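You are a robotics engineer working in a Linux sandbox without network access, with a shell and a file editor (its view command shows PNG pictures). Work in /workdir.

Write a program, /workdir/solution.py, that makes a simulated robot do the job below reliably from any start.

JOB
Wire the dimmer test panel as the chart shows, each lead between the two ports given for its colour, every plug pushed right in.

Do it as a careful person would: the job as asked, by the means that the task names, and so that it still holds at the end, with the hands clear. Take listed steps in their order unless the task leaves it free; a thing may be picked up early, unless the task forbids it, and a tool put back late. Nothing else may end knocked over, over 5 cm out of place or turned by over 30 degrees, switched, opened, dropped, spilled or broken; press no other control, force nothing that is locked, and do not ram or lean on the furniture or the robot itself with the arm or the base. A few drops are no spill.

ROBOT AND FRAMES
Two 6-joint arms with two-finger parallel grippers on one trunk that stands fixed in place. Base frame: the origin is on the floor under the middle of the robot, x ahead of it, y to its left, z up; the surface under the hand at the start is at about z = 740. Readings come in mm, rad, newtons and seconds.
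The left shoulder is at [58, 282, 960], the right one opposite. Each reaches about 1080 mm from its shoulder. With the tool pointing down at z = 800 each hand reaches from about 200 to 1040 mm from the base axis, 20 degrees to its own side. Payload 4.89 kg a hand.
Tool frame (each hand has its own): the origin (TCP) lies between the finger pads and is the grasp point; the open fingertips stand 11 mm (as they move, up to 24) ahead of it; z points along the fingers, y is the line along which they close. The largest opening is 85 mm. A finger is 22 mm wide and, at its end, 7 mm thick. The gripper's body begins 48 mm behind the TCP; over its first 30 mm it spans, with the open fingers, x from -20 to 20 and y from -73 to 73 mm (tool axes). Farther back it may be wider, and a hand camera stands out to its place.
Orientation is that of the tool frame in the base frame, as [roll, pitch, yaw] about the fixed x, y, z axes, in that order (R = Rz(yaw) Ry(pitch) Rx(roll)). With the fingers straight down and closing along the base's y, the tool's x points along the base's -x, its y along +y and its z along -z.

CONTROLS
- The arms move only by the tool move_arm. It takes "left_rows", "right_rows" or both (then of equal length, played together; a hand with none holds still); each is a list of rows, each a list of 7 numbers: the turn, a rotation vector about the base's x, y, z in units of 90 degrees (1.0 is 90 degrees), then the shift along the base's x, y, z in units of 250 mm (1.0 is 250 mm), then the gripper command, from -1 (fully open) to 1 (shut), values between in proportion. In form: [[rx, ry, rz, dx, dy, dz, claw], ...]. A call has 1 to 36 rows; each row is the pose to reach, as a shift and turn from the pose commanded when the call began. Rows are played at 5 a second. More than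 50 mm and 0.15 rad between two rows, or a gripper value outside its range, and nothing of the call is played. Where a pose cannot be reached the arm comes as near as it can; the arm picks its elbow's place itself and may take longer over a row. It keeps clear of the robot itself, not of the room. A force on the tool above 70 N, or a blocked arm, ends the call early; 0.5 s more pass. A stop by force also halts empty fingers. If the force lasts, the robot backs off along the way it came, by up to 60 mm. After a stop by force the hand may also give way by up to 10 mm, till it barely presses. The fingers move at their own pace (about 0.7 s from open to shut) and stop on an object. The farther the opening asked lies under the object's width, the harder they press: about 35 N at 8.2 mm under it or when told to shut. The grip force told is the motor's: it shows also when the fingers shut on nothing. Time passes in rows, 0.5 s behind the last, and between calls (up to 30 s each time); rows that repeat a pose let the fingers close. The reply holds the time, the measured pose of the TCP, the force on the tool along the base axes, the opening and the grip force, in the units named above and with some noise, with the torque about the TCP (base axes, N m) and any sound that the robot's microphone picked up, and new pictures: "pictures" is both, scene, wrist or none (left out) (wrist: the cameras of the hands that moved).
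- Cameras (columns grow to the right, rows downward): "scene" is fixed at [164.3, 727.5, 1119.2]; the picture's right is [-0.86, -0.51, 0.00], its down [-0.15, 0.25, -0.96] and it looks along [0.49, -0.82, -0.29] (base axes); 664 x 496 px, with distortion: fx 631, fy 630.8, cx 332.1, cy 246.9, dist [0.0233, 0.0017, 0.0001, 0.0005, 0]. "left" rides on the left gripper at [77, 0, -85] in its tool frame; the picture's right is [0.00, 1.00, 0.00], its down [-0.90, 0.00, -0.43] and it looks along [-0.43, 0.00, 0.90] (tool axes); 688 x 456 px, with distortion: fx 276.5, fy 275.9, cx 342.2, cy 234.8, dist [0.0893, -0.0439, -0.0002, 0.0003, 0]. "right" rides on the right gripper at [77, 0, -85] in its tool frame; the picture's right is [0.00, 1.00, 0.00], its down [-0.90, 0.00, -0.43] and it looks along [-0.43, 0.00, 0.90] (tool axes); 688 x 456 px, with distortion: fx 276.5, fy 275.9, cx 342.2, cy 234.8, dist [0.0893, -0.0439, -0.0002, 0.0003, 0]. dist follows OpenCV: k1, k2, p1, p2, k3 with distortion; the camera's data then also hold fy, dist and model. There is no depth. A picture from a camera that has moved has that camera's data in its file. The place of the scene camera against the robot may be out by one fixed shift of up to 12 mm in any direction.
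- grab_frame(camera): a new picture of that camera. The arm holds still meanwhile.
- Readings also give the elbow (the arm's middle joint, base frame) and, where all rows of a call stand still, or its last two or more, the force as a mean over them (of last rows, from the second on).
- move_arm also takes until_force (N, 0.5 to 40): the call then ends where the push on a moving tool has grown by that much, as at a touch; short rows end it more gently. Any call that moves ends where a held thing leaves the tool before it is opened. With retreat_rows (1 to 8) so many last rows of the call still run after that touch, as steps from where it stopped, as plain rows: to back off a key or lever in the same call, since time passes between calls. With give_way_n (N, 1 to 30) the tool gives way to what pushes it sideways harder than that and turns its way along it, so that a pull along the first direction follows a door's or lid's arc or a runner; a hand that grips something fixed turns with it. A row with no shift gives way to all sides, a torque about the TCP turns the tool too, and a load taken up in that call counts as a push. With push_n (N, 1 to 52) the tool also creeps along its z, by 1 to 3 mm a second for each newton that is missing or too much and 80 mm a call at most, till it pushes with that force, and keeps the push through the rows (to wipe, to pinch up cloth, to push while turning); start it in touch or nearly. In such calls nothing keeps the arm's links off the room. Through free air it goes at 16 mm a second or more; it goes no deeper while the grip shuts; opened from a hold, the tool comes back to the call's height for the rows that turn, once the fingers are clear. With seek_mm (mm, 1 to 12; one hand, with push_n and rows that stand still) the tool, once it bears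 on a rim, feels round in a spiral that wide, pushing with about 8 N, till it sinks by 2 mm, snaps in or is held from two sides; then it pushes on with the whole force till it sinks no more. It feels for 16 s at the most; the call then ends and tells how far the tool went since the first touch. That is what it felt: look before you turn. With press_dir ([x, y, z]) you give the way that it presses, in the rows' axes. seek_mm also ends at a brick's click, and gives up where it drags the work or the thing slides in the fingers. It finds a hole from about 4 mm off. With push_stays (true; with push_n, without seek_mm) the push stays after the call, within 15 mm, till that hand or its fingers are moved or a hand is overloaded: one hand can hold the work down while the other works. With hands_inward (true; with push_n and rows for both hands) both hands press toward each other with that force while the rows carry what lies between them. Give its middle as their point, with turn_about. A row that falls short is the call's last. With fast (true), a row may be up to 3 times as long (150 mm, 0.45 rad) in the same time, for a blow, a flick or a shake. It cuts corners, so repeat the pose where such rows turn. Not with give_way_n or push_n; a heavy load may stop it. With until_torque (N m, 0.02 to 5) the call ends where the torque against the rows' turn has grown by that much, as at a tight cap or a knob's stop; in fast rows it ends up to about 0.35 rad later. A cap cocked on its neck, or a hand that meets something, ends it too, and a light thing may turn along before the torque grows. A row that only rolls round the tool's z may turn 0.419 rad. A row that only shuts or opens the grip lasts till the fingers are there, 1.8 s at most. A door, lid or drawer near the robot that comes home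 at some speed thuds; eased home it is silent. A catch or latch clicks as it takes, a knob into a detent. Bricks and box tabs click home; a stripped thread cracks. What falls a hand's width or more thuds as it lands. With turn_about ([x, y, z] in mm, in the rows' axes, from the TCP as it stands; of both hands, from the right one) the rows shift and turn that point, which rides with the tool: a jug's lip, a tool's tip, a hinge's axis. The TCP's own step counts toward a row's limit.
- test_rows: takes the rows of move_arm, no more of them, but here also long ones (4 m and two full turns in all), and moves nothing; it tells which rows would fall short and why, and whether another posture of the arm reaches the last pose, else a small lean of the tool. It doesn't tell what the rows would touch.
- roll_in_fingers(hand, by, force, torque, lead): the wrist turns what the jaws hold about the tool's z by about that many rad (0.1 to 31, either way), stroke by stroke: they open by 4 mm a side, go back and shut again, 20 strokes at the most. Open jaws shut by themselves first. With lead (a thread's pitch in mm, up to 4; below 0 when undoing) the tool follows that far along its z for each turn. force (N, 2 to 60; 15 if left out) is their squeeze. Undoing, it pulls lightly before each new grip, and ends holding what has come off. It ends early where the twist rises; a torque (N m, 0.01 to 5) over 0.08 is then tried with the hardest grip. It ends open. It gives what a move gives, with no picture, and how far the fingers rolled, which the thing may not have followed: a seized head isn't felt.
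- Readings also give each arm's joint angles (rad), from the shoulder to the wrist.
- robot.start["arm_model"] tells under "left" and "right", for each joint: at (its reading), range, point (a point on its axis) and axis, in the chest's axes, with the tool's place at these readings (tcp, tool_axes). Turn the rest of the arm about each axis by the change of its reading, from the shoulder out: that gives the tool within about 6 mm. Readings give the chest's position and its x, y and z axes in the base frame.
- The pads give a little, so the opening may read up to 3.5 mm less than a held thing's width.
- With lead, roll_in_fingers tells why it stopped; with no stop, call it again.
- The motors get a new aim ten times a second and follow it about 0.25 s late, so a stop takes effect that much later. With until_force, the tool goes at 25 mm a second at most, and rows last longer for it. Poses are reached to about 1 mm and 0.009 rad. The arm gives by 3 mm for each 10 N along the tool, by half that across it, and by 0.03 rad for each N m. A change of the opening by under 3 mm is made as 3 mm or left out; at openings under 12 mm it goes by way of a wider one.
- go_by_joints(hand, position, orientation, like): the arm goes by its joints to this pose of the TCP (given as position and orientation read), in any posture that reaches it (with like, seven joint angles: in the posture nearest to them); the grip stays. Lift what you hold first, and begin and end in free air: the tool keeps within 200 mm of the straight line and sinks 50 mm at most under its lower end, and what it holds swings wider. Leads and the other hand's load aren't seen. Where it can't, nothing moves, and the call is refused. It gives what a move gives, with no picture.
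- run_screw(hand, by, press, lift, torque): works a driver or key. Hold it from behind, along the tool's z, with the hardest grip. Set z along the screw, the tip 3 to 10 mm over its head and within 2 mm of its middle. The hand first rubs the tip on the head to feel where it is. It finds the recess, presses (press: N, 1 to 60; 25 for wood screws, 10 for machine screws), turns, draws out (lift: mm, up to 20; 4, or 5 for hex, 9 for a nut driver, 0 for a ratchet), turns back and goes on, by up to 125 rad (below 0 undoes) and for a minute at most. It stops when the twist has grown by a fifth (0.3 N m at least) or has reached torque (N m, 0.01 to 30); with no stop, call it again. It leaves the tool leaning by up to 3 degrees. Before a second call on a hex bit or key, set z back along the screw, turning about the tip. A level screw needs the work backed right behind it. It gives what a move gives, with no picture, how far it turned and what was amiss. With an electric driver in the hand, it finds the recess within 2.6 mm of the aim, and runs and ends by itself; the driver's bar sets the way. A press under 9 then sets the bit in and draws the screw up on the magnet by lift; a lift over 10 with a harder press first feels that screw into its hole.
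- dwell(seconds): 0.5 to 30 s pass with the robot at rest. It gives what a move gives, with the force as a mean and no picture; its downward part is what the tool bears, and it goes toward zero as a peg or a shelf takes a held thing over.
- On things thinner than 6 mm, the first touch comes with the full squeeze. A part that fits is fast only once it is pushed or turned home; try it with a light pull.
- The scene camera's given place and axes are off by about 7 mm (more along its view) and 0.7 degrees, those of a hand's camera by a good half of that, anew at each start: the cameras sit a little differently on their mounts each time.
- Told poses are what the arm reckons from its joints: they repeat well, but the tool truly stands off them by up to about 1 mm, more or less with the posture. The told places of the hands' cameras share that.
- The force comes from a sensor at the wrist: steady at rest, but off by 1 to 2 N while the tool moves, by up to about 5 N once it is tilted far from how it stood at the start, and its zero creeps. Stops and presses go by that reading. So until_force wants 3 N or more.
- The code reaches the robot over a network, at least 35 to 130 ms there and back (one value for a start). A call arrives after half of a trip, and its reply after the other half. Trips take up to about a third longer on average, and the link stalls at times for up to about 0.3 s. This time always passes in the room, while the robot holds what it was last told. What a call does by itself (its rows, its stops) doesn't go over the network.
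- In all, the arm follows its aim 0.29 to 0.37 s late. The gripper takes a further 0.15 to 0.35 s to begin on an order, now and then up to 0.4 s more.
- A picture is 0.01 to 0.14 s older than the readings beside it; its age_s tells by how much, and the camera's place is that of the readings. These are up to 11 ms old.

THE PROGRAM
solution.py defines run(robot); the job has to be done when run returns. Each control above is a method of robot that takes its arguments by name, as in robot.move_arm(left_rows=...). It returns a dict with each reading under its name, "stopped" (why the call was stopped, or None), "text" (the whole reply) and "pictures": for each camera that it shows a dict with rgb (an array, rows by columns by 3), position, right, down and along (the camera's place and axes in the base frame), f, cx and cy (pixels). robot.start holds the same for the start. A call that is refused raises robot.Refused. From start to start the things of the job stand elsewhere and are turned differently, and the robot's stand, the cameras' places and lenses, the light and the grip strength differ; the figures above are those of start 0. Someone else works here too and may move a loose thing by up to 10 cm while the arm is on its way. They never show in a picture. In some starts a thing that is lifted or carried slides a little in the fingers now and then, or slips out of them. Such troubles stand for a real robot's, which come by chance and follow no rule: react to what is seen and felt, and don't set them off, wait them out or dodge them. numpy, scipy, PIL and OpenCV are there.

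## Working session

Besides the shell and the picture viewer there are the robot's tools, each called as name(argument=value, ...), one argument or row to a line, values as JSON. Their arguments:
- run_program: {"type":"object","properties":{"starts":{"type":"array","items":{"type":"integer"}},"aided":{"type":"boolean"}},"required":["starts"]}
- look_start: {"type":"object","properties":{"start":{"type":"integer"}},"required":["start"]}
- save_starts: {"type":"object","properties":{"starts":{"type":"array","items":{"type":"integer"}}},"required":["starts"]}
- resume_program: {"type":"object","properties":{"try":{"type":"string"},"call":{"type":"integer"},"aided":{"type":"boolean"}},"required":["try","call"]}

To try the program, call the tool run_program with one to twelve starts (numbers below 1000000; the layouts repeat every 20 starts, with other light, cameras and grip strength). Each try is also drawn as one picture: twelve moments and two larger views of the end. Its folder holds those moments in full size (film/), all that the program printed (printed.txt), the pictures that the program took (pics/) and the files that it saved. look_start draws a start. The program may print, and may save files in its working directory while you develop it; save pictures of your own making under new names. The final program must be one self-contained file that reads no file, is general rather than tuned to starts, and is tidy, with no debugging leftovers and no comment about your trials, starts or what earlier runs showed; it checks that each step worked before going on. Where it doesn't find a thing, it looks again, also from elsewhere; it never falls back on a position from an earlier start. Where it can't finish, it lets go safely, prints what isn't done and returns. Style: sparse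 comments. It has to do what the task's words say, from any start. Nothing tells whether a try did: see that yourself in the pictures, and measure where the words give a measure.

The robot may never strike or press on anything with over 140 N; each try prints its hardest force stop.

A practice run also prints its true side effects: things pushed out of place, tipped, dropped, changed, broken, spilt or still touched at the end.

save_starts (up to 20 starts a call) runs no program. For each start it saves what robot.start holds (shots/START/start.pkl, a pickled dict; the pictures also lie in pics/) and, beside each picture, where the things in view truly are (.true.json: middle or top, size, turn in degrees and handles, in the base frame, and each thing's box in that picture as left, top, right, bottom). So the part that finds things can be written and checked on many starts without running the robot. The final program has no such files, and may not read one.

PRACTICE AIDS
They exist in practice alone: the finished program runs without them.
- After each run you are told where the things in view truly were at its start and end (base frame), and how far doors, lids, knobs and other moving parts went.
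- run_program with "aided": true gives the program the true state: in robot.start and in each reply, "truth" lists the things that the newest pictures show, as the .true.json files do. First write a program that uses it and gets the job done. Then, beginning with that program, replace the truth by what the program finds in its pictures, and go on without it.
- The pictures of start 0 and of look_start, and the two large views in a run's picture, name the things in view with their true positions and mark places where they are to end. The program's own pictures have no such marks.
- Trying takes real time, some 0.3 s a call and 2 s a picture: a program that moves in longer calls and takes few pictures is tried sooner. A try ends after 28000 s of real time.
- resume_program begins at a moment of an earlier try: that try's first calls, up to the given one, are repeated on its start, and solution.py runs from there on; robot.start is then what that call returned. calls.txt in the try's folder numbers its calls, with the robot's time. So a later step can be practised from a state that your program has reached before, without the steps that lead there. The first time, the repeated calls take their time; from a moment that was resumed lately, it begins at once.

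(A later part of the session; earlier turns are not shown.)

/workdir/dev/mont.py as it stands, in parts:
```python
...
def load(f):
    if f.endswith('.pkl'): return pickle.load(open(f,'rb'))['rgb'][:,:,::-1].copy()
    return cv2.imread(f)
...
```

View /workdir/pics/z.png

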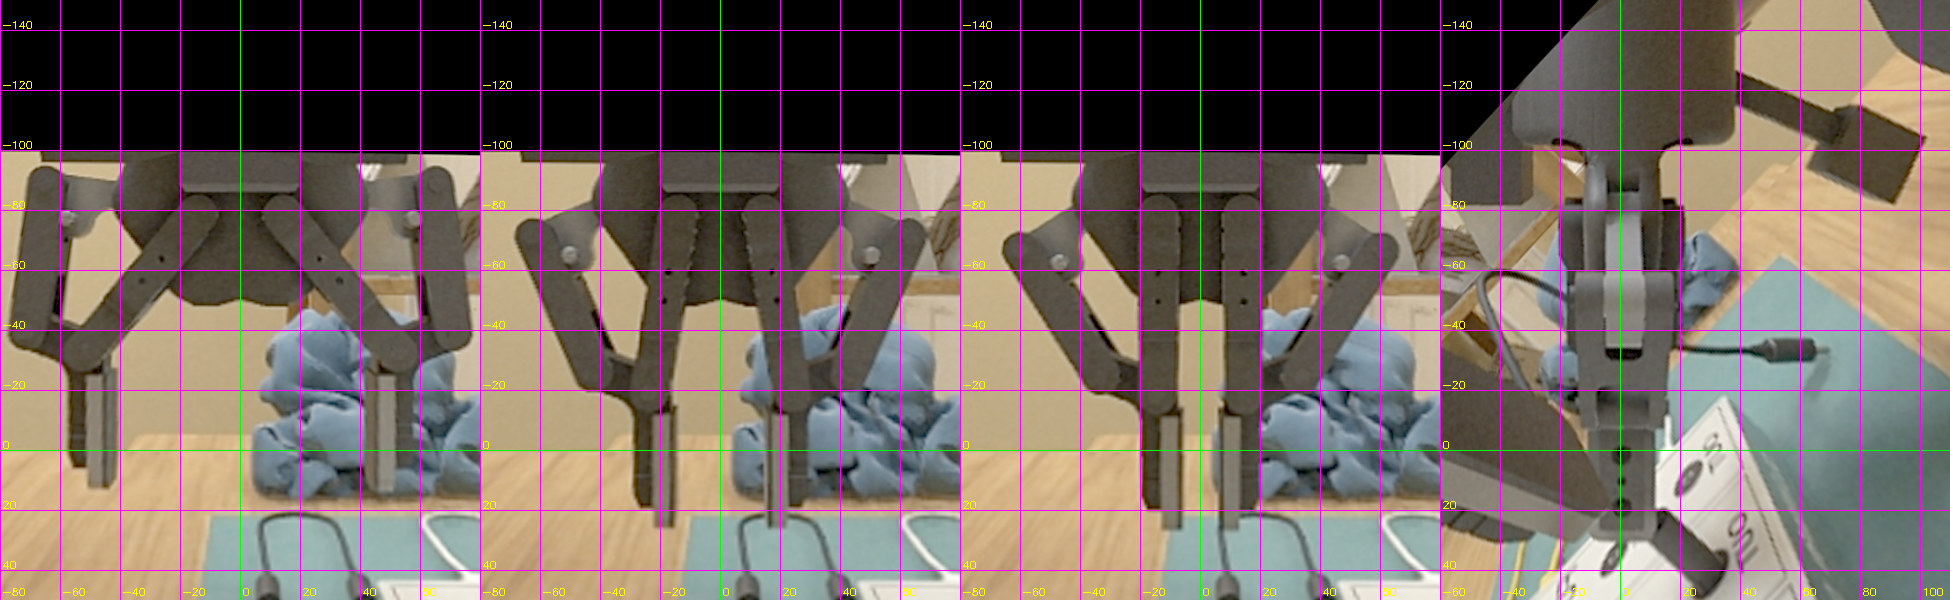

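```bash
mkdir -p /workdir/dev/parts && cd /workdir/dev && df -h /workdir | tail -1 && cat > parts/a_base.py <<'EOF'
"""Wires the dimmer test panel as its chart shows.

Lengths are in mm. A lying plug is taken with a leaning tool, so that it can be
turned upright; the other hand's camera then measures how it sits in the fingers.
"""
import itertools
from functools import cached_property

import cv2
import numpy as np
from scipy import ndimage
from scipy.optimize import least_squares
from scipy.spatial.transform import Rotation

UP = np.array([0.0, 0.0, 1.0])
HANDS = ("left", "right")
COLOURS = ("black", "red", "blue", "yellow", "white")

# Panel frame: origin on its top amid the sockets, x to its back, y to its left.
TABLE_Z = 740.0
PANEL_HEIGHT, MAT_LEVEL, TABLE_LEVEL = 45.0, -34.0, -45.0
ROW_PITCH, COLUMN_PITCH, SOCKET_RADIUS = 46.0, 64.0, 9.0
PORTS = [(row, column) for row in (0, 1) for column in range(5)]
GRID = np.array([[(row - 0.5) * ROW_PITCH, (2 - column) * COLUMN_PITCH, 0.0] for row, column in PORTS])
PANEL_BOX = ((-54, -165, MAT_LEVEL), (136, 165, 0))
PARTS_BOX = ((76, -155, 0), (130, 155, 40))
BOARD_BOX = ((-134, -370, TABLE_LEVEL), (186, 370, MAT_LEVEL))
TABLE_BOX = ((-600, -900, -300), (600, 900, TABLE_LEVEL))

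PIN, BODY, SLEEVE, PLUG_RADIUS = 14.0, 26.0, 9.5, 6.0

# Tool frame: the fingertip edge on the camera's side, and the camera.
APEX = np.array([11.0, 0.0, 24.2])
LENS = np.array([77.0, 0.0, -85.0])
LENS_ANGLE = 25.5


class Trouble(Exception):
    """A step didn't work."""


def unit(v):
    v = np.asarray(v, float)
    return v / np.maximum(np.linalg.norm(v, axis=-1, keepdims=True), 1e-9)


def ramp(x, zero, one):
    return np.clip((x - zero) / (one - zero), 0, 1)


def turn(vector):
    return Rotation.from_rotvec(vector).as_matrix()


def turn_between(a, b):
    return Rotation.from_matrix(b @ a.T).as_rotvec()


def compass(heading, elevation=0.0):
    h, e = np.radians([heading, elevation])
    return np.array([np.cos(h) * np.cos(e), np.sin(h) * np.cos(e), np.sin(e)])


def tool_axes(heading, tilt):
    """Fingers down, camera toward heading; a positive tilt swings the fingers to the camera's side."""
    x, z = compass(heading, tilt), compass(heading, tilt - 90)
    return np.column_stack([x, np.cross(z, x), z])


def holding_axes(axis, side, lean):
    """Tool axes for a plug whose pin points along axis, the tool leaning off it toward side."""
    side = unit(side - (side @ axis) * axis)
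    s, c = np.sin(np.radians(lean)), np.cos(np.radians(lean))
    x, z = s * axis + c * side, c * axis - s * side
    return np.column_stack([x, np.cross(z, x), z])


def camera_pose(target, heading, tilt, distance, off_axis=0.0):
    """Tool pose from which the camera sees target, off_axis degrees above the picture's middle."""
    axes = tool_axes(heading, tilt)
    sight = compass(heading, tilt - 90 - LENS_ANGLE + off_axis)
    return target - distance * sight - axes @ LENS, axes


def box_distance(points, box):
    low, high = np.array(box, float)
    over = np.abs(points - (low + high) / 2) - (high - low) / 2
    return np.linalg.norm(np.maximum(over, 0), axis=-1) + np.minimum(over.max(-1), 0)


def segment_distance(points, a, b):
    share = np.clip((points - a) @ (b - a) / max((b - a) @ (b - a), 1e-9), 0, 1)
    return np.linalg.norm(points - a - share[..., None] * (b - a), axis=-1)


def gripper_parts(opening):
    """Convex pieces of the gripper as corner pairs (x, y, z), in the tool frame; fingers first."""
    w = opening / 2
    tip = APEX[2] - 13.2 * (max(opening - 8, 0) / 77) ** 2.3
    sections = [
        [(11, w, tip), (11, w + 7, tip), (11, w + 7, tip - 38), (11, w, tip - 38)],
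        [(10, w + 7, tip - 6), (10, w + 14, tip - 6), (10, w + 14, tip - 38), (10, w + 7, tip - 38)],
        [(14, w, tip - 36), (14, w + 16, tip - 36), (14, w + 36, tip - 46), (10, 67 + w / 5, tip - 94),
         (10, 60 + w / 5, tip - 106), (20, 8, -84)],
    ]
    parts = [np.array([[(x, sign * y, z), (-x, sign * y, z)] for x, y, z in section], float)
             for section in sections for sign in (1, -1)]
    palm = [(15, 26, -49), (15, 43, -85), (15, 43, -102), (15, -43, -102), (15, -43, -85), (15, -26, -49)]
    parts.append(np.array([[(x, y, z), (-x, y, z)] for x, y, z in palm], float))
    rim = [38 * compass(angle)[:2] for angle in range(0, 360, 45)]
    parts.append(np.array([[(x, y, -101), (x, y, -185)] for x, y in rim]))
    block = [(63, -94), (91, -82), (101, -104), (75, -116)]
    parts.append(np.array([[(x, 15, z), (x, -15, z)] for x, z in block], float))
    return parts


def gripper_points(opening):
    """Points along the edges of the gripper's pieces."""
    points = []
    for part in gripper_parts(opening):
        following = np.roll(part, 1, axis=0)
        for a, b in [*part, *zip(part[:, 0], following[:, 0]), *zip(part[:, 1], following[:, 1])]:
            points.append(np.linspace(a, b, int(np.linalg.norm(b - a) / 9) + 2))
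    return np.vstack(points)


class Panel:
    def __init__(self, origin, yaw):
        self.origin, self.yaw = np.array(origin, float), float(yaw)
        self.axes = turn(np.radians(yaw) * UP)

    def world(self, local):
        return np.asarray(local, float) @ self.axes.T + self.origin

    def local(self, world):
        return (world - self.origin) @ self.axes

    def socket(self, port):
        return self.world(GRID[PORTS.index(port)])

    def surface(self, point):
        """Height of what lies under a point."""
        x, y, _ = self.local(point)
        levels = [high[2] for low, high in (PANEL_BOX, BOARD_BOX) if low[0] < x < high[0] and low[1] < y < high[1]]
        return self.origin[2] + max(levels, default=TABLE_LEVEL)


EOF
cat > parts/b_view.py <<'EOF'
class View:
    """One picture of a hand's camera; grippers lists the (position, axes, opening) of both hands."""

    def __init__(self, picture, grippers, mount):
        self.rgb = picture["rgb"].astype(np.float32)
        self.focal = np.array([picture["f"], picture.get("fy", picture["f"])])
        self.centre = np.array([picture["cx"], picture["cy"]])
        self.dist = np.array(picture.get("dist", np.zeros(5)), float)
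        axes = np.column_stack([picture["right"], picture["down"], picture["along"]])
        self.told = np.array(picture["position"], float), Rotation.from_matrix(axes).as_matrix()
        self.grippers = grippers
        self.remount(mount)

    def remount(self, mount):
        position, axes = self.told
        self.position, self.axes = position + axes @ mount[:3], axes @ turn(mount[3:])

    def project(self, points):
        q = (points - self.position) @ self.axes
        depth = np.maximum(q[..., 2], 1.0)
        x, y = q[..., 0] / depth, q[..., 1] / depth
        k1, k2, p1, p2, k3 = self.dist
        r2 = np.minimum(x * x + y * y, 2.4)
        gain = 1 + r2 * (k1 + r2 * (k2 + r2 * k3))
        u = x * gain + 2 * p1 * x * y + p2 * (r2 + 2 * x * x)
        v = y * gain + 2 * p2 * x * y + p1 * (r2 + 2 * y * y)
        pixels = np.stack([u, v], -1) * self.focal + self.centre
        return np.where(q[..., 2:] > 1, np.clip(pixels, -5000, 5000), -5000)

    @staticmethod
    def sample(image, pixels):
        flat = pixels.reshape(-1, 2).astype(np.float32)
        padded = np.vstack([flat, np.zeros((-len(flat) % 256, 2), np.float32)]).reshape(-1, 256, 2)
        values = cv2.remap(image, padded, None, cv2.INTER_LINEAR)
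        return values.reshape(-1, *image.shape[2:])[:len(flat)].reshape(pixels.shape[:-1] + image.shape[2:])

    def flatten(self, origin, axes, half_sizes):
        """The picture laid onto a plane at 1 mm a pixel, and where it is valid."""
        a, b = np.meshgrid(*[np.arange(-half, half + 1.0) for half in half_sizes], indexing="ij")
        pixels = self.project(origin + a[..., None] * axes[:, 0] + b[..., None] * axes[:, 1])
        return self.sample(self.rgb, pixels), self.sample(self.clear, pixels) > 0.99

    @cached_property
    def clear(self):
        """1 where no gripper is in the way."""
        hidden = np.zeros(self.rgb.shape[:2], np.uint8)
        for position, axes, opening in self.grippers:
            for part in gripper_parts(opening):
                corners = part.reshape(-1, 3) @ axes.T + position
                depth = (corners - self.position) @ self.axes[:, 2]
                if depth.min() < 15:
                    continue
                hull = cv2.convexHull(np.round(self.project(corners) * 8).astype(np.int32))
                cv2.fillConvexPoly(hidden, hull, 1, shift=3)
                cv2.polylines(hidden, [hull], True, 1, int(2 * self.focal[0] / depth.mean()) + 1, shift=3)
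        return 1 - hidden.astype(np.float32)

    @cached_property
    def tones(self):
        """Log redness, blueness and brightness, each against the teal mat's."""
        log = np.log(cv2.GaussianBlur(self.rgb, (0, 0), 0.6) + 6)
        tones = np.dstack([log[..., 0] - log[..., 1], log[..., 2] - log[..., 1], log[..., 1]])
        mat = (np.abs(tones[..., 0] + 0.37) < 0.17) & (np.abs(tones[..., 1] + 0.07) < 0.15)
        if mat.sum() < 2000:
            return tones - np.float32([-0.33, -0.07, np.median(tones[..., 2])])
        return tones - np.median(tones[mat], axis=0)

    @cached_property
    def likeness(self):
        return colour_likeness(self.tones)


def colour_likeness(tones):
    red, blue, light = np.moveaxis(tones, -1, 0)
    grey = ramp(red, 0.08, 0.22) * ramp(red, 0.68, 0.52) * ramp(np.abs(blue), 0.34, 0.2)
    return {
        "black": grey * ramp(light, 0.15, -0.25),
        "white": grey * ramp(light, -0.25, 0.1),
        "red": ramp(red + 0.7 * blue, 0.5, 0.85),
        "blue": ramp(blue - 0.3 * np.maximum(red, 0), 0.15, 0.38),
        "yellow": ramp(blue + red, -0.02, -0.25) * ramp(blue, -0.35, -0.6),
    }


def disc_mean(image, radius):
    size = np.arange(-int(radius) - 1, int(radius) + 2)
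    kernel = np.clip(radius + 0.5 - np.hypot(*np.meshgrid(size, size)), 0, 1).astype(np.float32)
    return cv2.filter2D(image, -1, kernel / kernel.sum())


def peaks(response, floor, spacing, most):
    found = np.argwhere((response == ndimage.maximum_filter(response, spacing)) & (response > floor))
    return found[np.argsort(-response[tuple(found.T)])[:most]]


def match_grid(spots, scales, tolerance):
    """Best fit of the port grid to 2-D spots: (matched ports, their spots)."""
    model, spots = GRID[:, 0] + 1j * GRID[:, 1], spots[:, 0] + 1j * spots[:, 1]
    best, best_score = ([], np.zeros((0, 2))), 0.0
    for (a, b), (i, j) in itertools.product(itertools.permutations(spots, 2), itertools.combinations(range(10), 2)):
        factor = (b - a) / (model[j] - model[i])
        if j - i < 2 or i // 5 != j // 5 or not scales[0] < abs(factor) < scales[1] or factor.real < 0:
            continue
        gaps = np.abs((a + factor * (model - model[i]))[:, None] - spots) / (tolerance * abs(factor))
        score = np.maximum(1 - gaps.min(1) ** 2, 0).sum()
        if score > best_score:
            matched = np.flatnonzero(gaps.min(1) < 1)
            hits = spots[gaps.argmin(1)[matched]]
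            best, best_score = (matched, np.column_stack([hits.real, hits.imag])), score
    return best


def find_panel(view):
    """Rough pose of the panel from its dark sockets, or None."""
    origin, half = np.array([650.0, 0.0, TABLE_Z + PANEL_HEIGHT]), np.array([350, 450])
    flat, valid = view.flatten(origin, np.eye(3), half)
    light = np.log(flat[..., 1] + 6)
    inner = disc_mean(light, 8)
    around = (disc_mean(light, 15) * 15 ** 2 - disc_mean(light, 11) * 11 ** 2) / (15 ** 2 - 11 ** 2)
    valid = cv2.erode(valid.astype(np.uint8), np.ones((15, 15)))
    spots = peaks((around - inner) * valid, 0.3, 25, 24) - half
    matched, spots = match_grid(spots.astype(float), (0.88, 1.14), 4.0)
    if len(matched) < 7:
        return None
    model = GRID[matched, :2]
    (cos, sin, x, y), *_ = np.linalg.lstsq(
        np.vstack([np.column_stack([model * (1, -1), np.tile((1, 0), (len(model), 1))]),
                   np.column_stack([model[:, ::-1], np.tile((0, 1), (len(model), 1))])]), spots.T.ravel(), rcond=None)
    origin = view.position + (origin + (x, y, 0) - view.position) / np.hypot(cos, sin)
    panels = [Panel(origin, np.degrees(np.arctan2(sin, cos)) + flip) for flip in (0, 180)]
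    strip = np.array([(70, y, 0) for y in range(-150, 151, 10)])
    return max(panels, key=lambda p: np.median(view.sample(view.rgb, view.project(p.world(strip)))[:, 0]))


def socket_centre(view, guess, reach):
    """Pixel of the socket's middle near guess, from the rim of its dark disc; None if it isn't plain to see."""
    angles = np.radians(np.arange(0, 360, 9))
    rays = np.column_stack([np.cos(angles), np.sin(angles), 0 * angles])
    radii = np.arange(SOCKET_RADIUS - 3.5, SOCKET_RADIUS + 3.6, 0.25)
    green = np.ascontiguousarray(view.rgb[..., 1])
    steps = np.arange(-reach, reach + 1.0)
    tries = guess + np.array([(x, y, 0) for x in steps for y in steps])
    inner, outer = (view.sample(green, view.project(tries[:, None] + r * rays)).mean(1) for r in (7.0, 11.0))
    centre = tries[np.argmax(outer - inner)]
    for _ in range(2):
        pixels = view.project(centre + rays[:, None] * radii[:, None])
        if view.sample(view.clear, pixels).min() < 0.99:
            return None
        profiles = view.sample(green, pixels)
        dark, bright = np.median(profiles[:, 2:6]), np.median(profiles[:, -3:])
        if bright < 1.4 * dark:
            return None
        rim = radii[0] + 0.25 * ramp(profiles, 0.75 * bright + 0.25 * dark, 0.25 * bright + 0.75 * dark).sum(1)
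        fit = least_squares(lambda p: rays[:, :2] @ p[:2] + p[2] - rim, [0, 0, SOCKET_RADIUS],
                            loss="cauchy", f_scale=0.2)
        centre = centre + (*fit.x[:2], 0)
    if np.percentile(np.abs(fit.fun), 60) > 0.35 or abs(fit.x[2] - SOCKET_RADIUS) > 1.0:
        return None
    return view.project(centre)


def calibrate(views, panel):
    """Fits a camera's place on its mount and the panel's pose to the sockets in several views."""
    state = np.r_[np.zeros(6), panel.origin, panel.yaw]
    spread = np.array([4, 4, 4, 0.008, 0.008, 0.008])
    for reach in (16, 8, 2):
        sockets = Panel(state[6:9], state[9]).world(GRID)
        seen = [{k: pixel for k, socket in enumerate(sockets)
                 if (pixel := socket_centre(view, socket, reach)) is not None} for view in views]
        if sum(len(found) >= 3 for found in seen) < 3:
            raise Trouble("too few sockets are to be seen")

        def misses(x):
            sockets, out = Panel(x[6:9], x[9]).world(GRID), [0.2 * x[:6] / spread]
            for view, found in zip(views, seen):
                view.remount(x[:6])
                if found:
                    out.append((view.project(sockets[list(found)]) - np.array(list(found.values()))).ravel())
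            return np.concatenate(out)

        state = least_squares(misses, state, loss="soft_l1", f_scale=0.4, x_scale=np.r_[spread, 4, 4, 4, 1]).x
        miss = np.median(np.abs(misses(state)))
        for view in views:
            view.__dict__.pop("clear", None)
    if miss > 0.6:
        raise Trouble("the sockets don't agree between the pictures")
    return state[:6], Panel(state[6:9], state[9])


def read_chart(view, middle, heading):
    """{colour: its two ports} from the chart's drawing of the panel, or None."""
    axes, half = np.column_stack([compass(heading, 60), compass(heading + 90)]), np.array([170, 300])
    flat, valid = view.flatten(middle, axes, half)
    log = np.log(flat + 6)
    tones = np.dstack([log[..., 0] - log[..., 1], log[..., 2] - log[..., 1], log[..., 1]])
    paper = valid & (np.abs(tones[..., :2]).max(-1) < 0.14)
    if paper.sum() < 10000:
        return None
    paper &= tones[..., 2] > np.percentile(tones[paper][:, 2], 40)
    likeness = colour_likeness(tones - np.median(tones[paper], axis=0) + np.float32([0.33, 0, 0.58]))
    ink = [likeness[colour] * valid for colour in COLOURS if colour != "white"]
    response = np.max([disc_mean(image, 7) - disc_mean(image, 16) for image in ink], axis=0)
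    matched, spots = match_grid(peaks(response, 0.3, 21, 22).astype(float), (0.6, 1.5), 9.0)
    if len(matched) < 6 or min(np.sum(matched < 5), np.sum(matched >= 5)) < 2:
        return None
    warp, _ = cv2.findHomography(GRID[matched, :2], spots)
    if warp is None:
        return None
    places = cv2.perspectiveTransform(GRID[None, :, :2], warp)[0][:, ::-1]
    shares = np.array([View.sample(disc_mean(likeness[colour], 3), places) for colour in COLOURS])
    wiring = {}
    for colour, share in zip(COLOURS, shares):
        ends = np.flatnonzero((share > 0.6) & (share == shares.max(0)))
        if len(ends) != 2:
            return None
        if View.sample(likeness[colour], np.linspace(*places[ends], 40)).mean() < 0.35:
            return None
        wiring[colour] = [PORTS[k] for k in ends]
    return wiring


EOF
cat > parts/d_arm.py <<'EOF'
def swing_twist(axes):
    """Heading of the tool in degrees, and its swing from straight down as seen from that heading."""
    pivot = np.cross(-UP, axes[:, 2])
    swing = unit(pivot) * np.arctan2(np.linalg.norm(pivot), -axes[2, 2])
    x = turn(-swing) @ axes[:, 0]
    heading = np.degrees(np.arctan2(x[1], x[0]))
    return heading, turn(-np.radians(heading) * UP) @ swing


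class Arm:
    """One arm: its model, its readings and its moves."""

    def __init__(self, robot, name, readings):
        self.robot, self.name, self.readings = robot, name, readings
        self.side = 1 if name == "left" else -1
        model, chest = robot.start["arm_model"][name], np.array(robot.start["chest position"])
        self.used = np.flatnonzero(np.linalg.norm(model["axis"], axis=1) > 0.5)
        self.zero, self.limits, self.pivots, self.spins = (
            np.array(model[key], float)[self.used] for key in ("at", "range", "point", "axis"))
        self.pivots += chest
        self.rest = np.array(model["tcp"]) + chest, np.array(model["tool_axes"]).T
        self.mount = np.zeros(6)
        self.aim = self.pose
        self.claw = -1.0
        self.holding = False

    @property
    def pose(self):
        return (np.array(self.readings[self.name + "_position"], float),
                Rotation.from_euler("xyz", self.readings[self.name + "_orientation"]).as_matrix())

    @property
    def joints(self):
        return np.array(self.readings[self.name + "_joint angles"], float)[self.used]

    @property
    def opening(self):
        return self.readings[self.name + "_grip_width"]

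    @property
    def force(self):
        return np.array(self.readings[self.name + "_wrist_force"], float)

    def chain(self, joints):
        """Pivots and axes of the joints and the tool's pose."""
        axes, shift, pivots, spins = np.eye(3), np.zeros(3), [], []
        for pivot, spin, step in zip(self.pivots, self.spins, turn(self.spins * (joints - self.zero)[:, None])):
            pivots.append(axes @ pivot + shift)
            spins.append(axes @ spin)
            axes = axes @ step
            shift = pivots[-1] - axes @ pivot
        return np.array(pivots), np.array(spins), axes @ self.rest[0] + shift, axes @ self.rest[1]

    def solve(self, pose, joints):
        """Joint angles for a pose near the given ones, or None."""
        for _ in range(25):
            pivots, spins, position, axes = self.chain(joints)
            miss = np.r_[(pose[0] - position) / 300, turn_between(axes, pose[1])]
            if np.abs(miss).max() < 2e-3:
                inside = (joints > self.limits[:, 0] + 0.08) & (joints < self.limits[:, 1] - 0.08)
                return joints if inside.all() and abs(spins[3] @ spins[5]) < 0.94 else None
            jacobian = np.hstack([np.cross(spins, position - pivots) / 300, spins]).T
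            step = np.linalg.solve(jacobian.T @ jacobian + 1e-3 * np.eye(6), jacobian.T @ miss)
            joints = joints + step / max(1, np.abs(step).max() / 0.5)
        return None

    def links(self, joints):
        """Middles of balls of about 52 mm radius that fill the forearm and wrist."""
        pivots, spins, position, axes = self.chain(joints)
        hub = pivots[5] - 100 * axes[:, 2]
        return np.vstack([np.linspace(pivots[2], pivots[3], 7), np.linspace(pivots[3], pivots[4], 3),
                          np.linspace(pivots[4], hub, 3), hub - 15 * axes[:, 2], np.linspace(hub, pivots[5], 3)])

    def line(self, start, goal, step=45.0):
        """Poses from start to goal in rows that may be played; the wrist never winds through its stop."""
        (h0, s0), (h1, s1) = swing_twist(start[1]), swing_twist(goal[1])
        for_heading = []
        for heading, (position, _) in ((h0, start), (h1, goal)):
            reach = position - self.pivots[0]
            rest = np.degrees(np.arctan2(reach[1], reach[0])) + 14 * self.side
            for_heading.append((heading - rest) % 360 + rest)
        h0, h1 = for_heading
        angle = np.radians(abs(h1 - h0)) + np.linalg.norm(s1 - s0)
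        count = int(max(np.linalg.norm(goal[0] - start[0]) / step, angle / (0.14 * min(1, step / 25)))) + 1
        return [(start[0] + t * (goal[0] - start[0]),
                 turn(np.radians(h0 + t * (h1 - h0)) * UP) @ turn(s0 + t * (s1 - s0)) @ tool_axes(0, 0))
                for t in np.arange(1, count + 1) / count]

    def route(self, goals, step=45.0):
        poses = [self.aim]
        for goal in goals:
            poses += self.line(poses[-1], goal, step)
        return poses[1:]

    def play(self, poses, **options):
        """Plays poses as rows; returns why the robot stopped early, or None."""
        for first in range(0, len(poses), 36):
            part = poses[first:first + 36]
            rows = [[*(turn_between(self.aim[1], axes) / (np.pi / 2)), *((position - self.aim[0]) / 250), self.claw]
                    for position, axes in part]
            reply = self.robot.move_arm(**{self.name + "_rows": np.array(rows).tolist()}, **options)
            self.readings.update(reply)
            self.aim = self.pose if reply["stopped"] else part[-1]
            if reply["stopped"]:
                return reply["stopped"]
        return None

    def move(self, *goals, step=45.0, settle=1):
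        """Goes through the goals in free air and checks that it got there."""
        poses = self.route(goals, step)
        stopped = self.play(poses + poses[-1:] * settle)
        if stopped and "left the tool" in stopped and not self.holding:
            stopped = self.play(self.route(goals[-1:], step))
        if stopped:
            raise Trouble(f"the {self.name} arm stopped: {stopped}")
        position, axes = self.pose
        if np.linalg.norm(position - self.aim[0]) > 6 or np.linalg.norm(turn_between(axes, self.aim[1])) > 0.06:
            self.aim = self.pose
            raise Trouble(f"the {self.name} arm fell short")

    def set_opening(self, opening):
        self.claw = float(np.clip(1 - 2 * opening / 85, -1, 1))

    def grip(self, opening):
        self.set_opening(opening)
        for _ in range(2):
            self.play([self.aim] * 2)
            if abs(self.opening - opening) < 2.5 or self.readings[self.name + "_grasp_force"] > 15:
                break


EOF
cat > parts/rec.py <<'EOF'

import pickle as _pk, time as _tm, sys as _sys
np.set_printoptions(precision=1, suppress=True, linewidth=220)
class _Rec:
    def __init__(s, robot):
        s._r = robot; s.start = robot.start; s.Refused = robot.Refused; s.state = dict(robot.start); s.log = []; s.t0 = _tm.time(); s.notes = []
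    def move_arm(s, **kw):
        r = s._r.move_arm(**kw); s.state.update(r)
        if r['stopped']: print('   [stop]', r['clock'], r['stopped'][:110])
        for l in r['text'].split('\n'):
            if 'heard' in l: print('   [%s]' % l, r['clock'])
        return r
    def grab_frame(s, camera):
        r = s._r.grab_frame(camera=camera); p = r['pictures'][camera]
        f = _sys._getframe(1); names = []
        while f and len(names) < 4: names.append(f.f_code.co_name); f = f.f_back
        s.log.append(dict(cam=camera, pic={k: v for k, v in p.items() if k != 'rgb'}, state={k: v for k, v in s.state.items() if k.startswith(('left', 'right', 'clock'))}, truth=r.get('truth'), by=names))
        s.truth = r.get('truth')
        return r
    def __getattr__(s, k): return getattr(s._r, k)
    def note(s, kind, **kw): s.notes.append(dict(kind=kind, n=len(s.log), clock=s.state['clock'], **kw))
    def save(s):
        _pk.dump(dict(log=s.log, notes=s.notes), open('rec.pkl', 'wb')); print('real time', round(_tm.time() - s.t0), 'cpu', round(_tm.process_time()))
_run = run
def run(robot):
    rec = _Rec(robot)
    try: _run(rec)
    finally: rec.save()
EOF
cat > parts/x_survey.py <<'EOF'
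def run(robot):
    readings = dict(robot.start)
    arms = {h: Arm(robot, h, readings) for h in HANDS}
    def look(arm):
        pic = robot.grab_frame(camera=arm.name)["pictures"][arm.name]
        return View(pic, [(*a.pose, a.opening) for a in arms.values()], arm.mount)
    park = lambda a: (np.array([520, 330 * a.side, 1030.]), tool_axes(180, 0))
    arms['right'].move(park(arms['right']))
    a = arms['left']
    a.move((np.array([580, 0, 1020.]), tool_axes(180, 5)))
    panel = find_panel(look(a)); print(panel.origin, panel.yaw)
    for a in arms.values():
        views = []
        for off, hd, tl, d in [(0, 0, 5, 250), (60, 65, 10, 180), (0, 70, -15, 220), (0, 0, -20, 200), (-60, -65, 10, 180), (0, -70, -15, 220)]:
            a.move(camera_pose(panel.world([0, off, 0]), panel.yaw + 180 + hd, tl, d, 8), settle=2)
            views.append(look(a))
        a.mount, p = calibrate(views, panel); print(a.name, a.mount[:3], np.degrees(a.mount[3:]).round(2).tolist(), p.origin.round(2).tolist(), round(p.yaw, 2))
        robot.note('cal', hand=a.name, mount=a.mount, origin=p.origin, yaw=p.yaw)
        mid = p.world([265, 0, 60])
        a.move(camera_pose(mid, p.yaw + 180, -35, 300, 3), settle=2)
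        print(read_chart(look(a), mid, p.yaw))
        for u, v in [(-60, 200), (100, 250), (20, 330)]:
            a.move(camera_pose(p.world([u, v * a.side, -34]) * 0.5 + p.world([20, 260 * a.side, -34]) * .5 + p.axes @ [(u - 20) / 2, (v - 260) * a.side / 2, 0], p.yaw + 180, 25 - (20 - u) / 5, 270, 8), settle=2)
            look(a)
        a.move(park(a))
EOF
cat parts/a_base.py parts/b_view.py parts/d_arm.py parts/x_survey.py parts/rec.py > ../solution.py
cat > t1.py <<'EOF'
exec(open('parts/a_base.py').read()+open('parts/b_view.py').read()+open('parts/d_arm.py').read())
import pickle,time
np.set_printoptions(precision=2, suppress=True, linewidth=200)
def V(d,s,m=np.zeros(6)): return View(d,[(np.array(s[h+'_position']),Rotation.from_euler('xyz',s[h+'_orientation']).as_matrix(),s[h+'_grip_width']) for h in HANDS],m)
for s in range(20):
    D=pickle.load(open(f'../shots/{s}/start.pkl','rb')); t=time.time()
    o=[find_panel(V(D['pictures'][h],D)) for h in HANDS]
    print(s,[None if p is None else (p.origin.round().tolist(),round(p.yaw,1)) for p in o],round(time.time()-t,1))
vs=[V(d,d['state']) for d in [pickle.load(open(f'../runs/002_start0/{n}.pkl','rb')) for n in ['v0','v1','v2','v3','v4','v5']]]
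t=time.time();m,p=calibrate(vs,find_panel(vs[0])); print(m[:3],np.degrees(m[3:]),p.origin,p.yaw,time.time()-t)
class R: start=pickle.load(open('../shots/0/start.pkl','rb'))
a=Arm(R,'left',dict(R.start)); d=pickle.load(open('../runs/003_start0/a3.pkl','rb'))['state']
pose=(np.array(d['left_position']),Rotation.from_euler('xyz',d['left_orientation']).as_matrix()); t=time.time(); print(a.solve(pose,a.joints),d['left_joint angles'],time.time()-t)
EOF
python3 t1.py
```

```text
/dev/vda        252G  1.6G   80G   2% /
0 [([601.0, 71.0, 784.0], 0.1), ([595.0, -61.0, 787.0], -0.0)] 0.5
1 [([608.0, 2.0, 784.0], 0.7), ([600.0, 1.0, 778.0], 0.2)] 0.4
2 [None, ([599.0, 5.0, 780.0], -0.3)] 0.4
3 [([644.0, -49.0, 787.0], -0.3), ([651.0, -49.0, 780.0], 0.4)] 0.4
4 [None, ([597.0, 7.0, 793.0], -0.4)] 0.4
5 [None, ([595.0, -61.0, 795.0], -0.3)] 0.4
6 [None, ([595.0, -2.0, 785.0], -0.1)] 0.4
7 [None, ([595.0, -0.0, 784.0], 0.3)] 0.4
8 [None, ([596.0, -62.0, 784.0], -0.2)] 0.3
9 [([595.0, 8.0, 788.0], -0.0), ([599.0, 3.0, 782.0], 0.0)] 0.3
10 [None, ([590.0, -0.0, 787.0], 0.3)] 0.4
11 [([596.0, 5.0, 784.0], -0.3), ([596.0, 7.0, 779.0], 0.1)] 0.4
12 [([592.0, -3.0, 791.0], 0.2), ([600.0, 4.0, 787.0], 0.4)] 0.4
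13 [None, ([598.0, 2.0, 789.0], -0.2)] 0.4
14 [([600.0, 5.0, 780.0], -0.1), ([596.0, -2.0, 785.0], 0.0)] 0.4
15 [None, ([589.0, -1.0, 796.0], -0.3)] 0.4
16 [([591.0, 2.0, 790.0], -0.3), ([596.0, -5.0, 780.0], -0.3)] 0.4
17 [None, ([600.0, 2.0, 791.0], -0.5)] 0.3
18 [([601.0, 1.0, 783.0], -0.4), ([592.0, 0.0, 792.0], -0.0)] 0.4
19 [([596.0, 4.0, 787.0], 0.3), ([596.0, -60.0, 777.0], 0.3)] 0.4
[-3.79 -2.24  0.84] [ 0.   -0.26  0.12] [598.12   2.89 784.76] -0.18176663482090935 1.5527667999267578
[0.37 0.61 2.19 3.55 1.83 0.27] [0.37, 0.613, 0.0, 2.187, 3.548, 1.826, 0.269] 0.0016551017761230469
```

```bash
cd /workdir; ls; ls dev dev/parts; cat dev/parts/a_base.py
```

```text
dev
pics
runs
shots
solution.py
start0
dev:
c0.npy
cs.py
e1.py
e2.py
e3.py
e4.py
geo0.py
gm.py
lib0.py
mont.py
parts
t1.py

dev/parts:
a_base.py
b_view.py
d_arm.py
rec.py
x_survey.py
"""Wires the dimmer test panel as its chart shows.

Lengths are in mm. A lying plug is taken with a leaning tool, so that it can be
turned upright; the other hand's camera then measures how it sits in the fingers.
"""
import itertools
from functools import cached_property

import cv2
import numpy as np
from scipy import ndimage
from scipy.optimize import least_squares
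from scipy.spatial.transform import Rotation

UP = np.array([0.0, 0.0, 1.0])
HANDS = ("left", "right")
COLOURS = ("black", "red", "blue", "yellow", "white")

# Panel frame: origin on its top amid the sockets, x to its back, y to its left.
TABLE_Z = 740.0
PANEL_HEIGHT, MAT_LEVEL, TABLE_LEVEL = 45.0, -34.0, -45.0
ROW_PITCH, COLUMN_PITCH, SOCKET_RADIUS = 46.0, 64.0, 9.0
PORTS = [(row, column) for row in (0, 1) for column in range(5)]
GRID = np.array([[(row - 0.5) * ROW_PITCH, (2 - column) * COLUMN_PITCH, 0.0] for row, column in PORTS])
PANEL_BOX = ((-54, -165, MAT_LEVEL), (136, 165, 0))
PARTS_BOX = ((76, -155, 0), (130, 155, 40))
BOARD_BOX = ((-134, -370, TABLE_LEVEL), (186, 370, MAT_LEVEL))
TABLE_BOX = ((-600, -900, -300), (600, 900, TABLE_LEVEL))

PIN, BODY, SLEEVE, PLUG_RADIUS = 14.0, 26.0, 9.5, 6.0

# Tool frame: the fingertip edge on the camera's side, and the camera.
APEX = np.array([11.0, 0.0, 24.2])
LENS = np.array([77.0, 0.0, -85.0])
LENS_ANGLE = 25.5


class Trouble(Exception):
    """A step didn't work."""


def unit(v):
    v = np.asarray(v, float)
    return v / np.maximum(np.linalg.norm(v, axis=-1, keepdims=True), 1e-9)


def ramp(x, zero, one):
    return np.clip((x - zero) / (one - zero), 0, 1)


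def turn(vector):
    return Rotation.from_rotvec(vector).as_matrix()


def turn_between(a, b):
    return Rotation.from_matrix(b @ a.T).as_rotvec()


def compass(heading, elevation=0.0):
    h, e = np.radians([heading, elevation])
    return np.array([np.cos(h) * np.cos(e), np.sin(h) * np.cos(e), np.sin(e)])


def tool_axes(heading, tilt):
    """Fingers down, camera toward heading; a positive tilt swings the fingers to the camera's side."""
    x, z = compass(heading, tilt), compass(heading, tilt - 90)
    return np.column_stack([x, np.cross(z, x), z])


def holding_axes(axis, side, lean):
    """Tool axes for a plug whose pin points along axis, the tool leaning off it toward side."""
    side = unit(side - (side @ axis) * axis)
    s, c = np.sin(np.radians(lean)), np.cos(np.radians(lean))
    x, z = s * axis + c * side, c * axis - s * side
    return np.column_stack([x, np.cross(z, x), z])


def camera_pose(target, heading, tilt, distance, off_axis=0.0):
    """Tool pose from which the camera sees target, off_axis degrees above the picture's middle."""
    axes = tool_axes(heading, tilt)
    sight = compass(heading, tilt - 90 - LENS_ANGLE + off_axis)
    return target - distance * sight - axes @ LENS, axes


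def box_distance(points, box):
    low, high = np.array(box, float)
    over = np.abs(points - (low + high) / 2) - (high - low) / 2
    return np.linalg.norm(np.maximum(over, 0), axis=-1) + np.minimum(over.max(-1), 0)


def segment_distance(points, a, b):
    share = np.clip((points - a) @ (b - a) / max((b - a) @ (b - a), 1e-9), 0, 1)
    return np.linalg.norm(points - a - share[..., None] * (b - a), axis=-1)


def gripper_parts(opening):
    """Convex pieces of the gripper as corner pairs (x, y, z), in the tool frame; fingers first."""
    w = opening / 2
    tip = APEX[2] - 13.2 * (max(opening - 8, 0) / 77) ** 2.3
    sections = [
        [(11, w, tip), (11, w + 7, tip), (11, w + 7, tip - 38), (11, w, tip - 38)],
        [(10, w + 7, tip - 6), (10, w + 14, tip - 6), (10, w + 14, tip - 38), (10, w + 7, tip - 38)],
        [(14, w, tip - 36), (14, w + 16, tip - 36), (14, w + 36, tip - 46), (10, 67 + w / 5, tip - 94),
         (10, 60 + w / 5, tip - 106), (20, 8, -84)],
    ]
    parts = [np.array([[(x, sign * y, z), (-x, sign * y, z)] for x, y, z in section], float)
             for section in sections for sign in (1, -1)]
    palm = [(15, 26, -49), (15, 43, -85), (15, 43, -102), (15, -43, -102), (15, -43, -85), (15, -26, -49)]
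    parts.append(np.array([[(x, y, z), (-x, y, z)] for x, y, z in palm], float))
    rim = [38 * compass(angle)[:2] for angle in range(0, 360, 45)]
    parts.append(np.array([[(x, y, -101), (x, y, -185)] for x, y in rim]))
    block = [(63, -94), (91, -82), (101, -104), (75, -116)]
    parts.append(np.array([[(x, 15, z), (x, -15, z)] for x, z in block], float))
    return parts


def gripper_points(opening):
    """Points along the edges of the gripper's pieces."""
    points = []
    for part in gripper_parts(opening):
        following = np.roll(part, 1, axis=0)
        for a, b in [*part, *zip(part[:, 0], following[:, 0]), *zip(part[:, 1], following[:, 1])]:
            points.append(np.linspace(a, b, int(np.linalg.norm(b - a) / 9) + 2))
    return np.vstack(points)


class Panel:
    def __init__(self, origin, yaw):
        self.origin, self.yaw = np.array(origin, float), float(yaw)
        self.axes = turn(np.radians(yaw) * UP)

    def world(self, local):
        return np.asarray(local, float) @ self.axes.T + self.origin

    def local(self, world):
        return (world - self.origin) @ self.axes

    def socket(self, port):
        return self.world(GRID[PORTS.index(port)])

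    def surface(self, point):
        """Height of what lies under a point."""
        x, y, _ = self.local(point)
        levels = [high[2] for low, high in (PANEL_BOX, BOARD_BOX) if low[0] < x < high[0] and low[1] < y < high[1]]
        return self.origin[2] + max(levels, default=TABLE_LEVEL)
```

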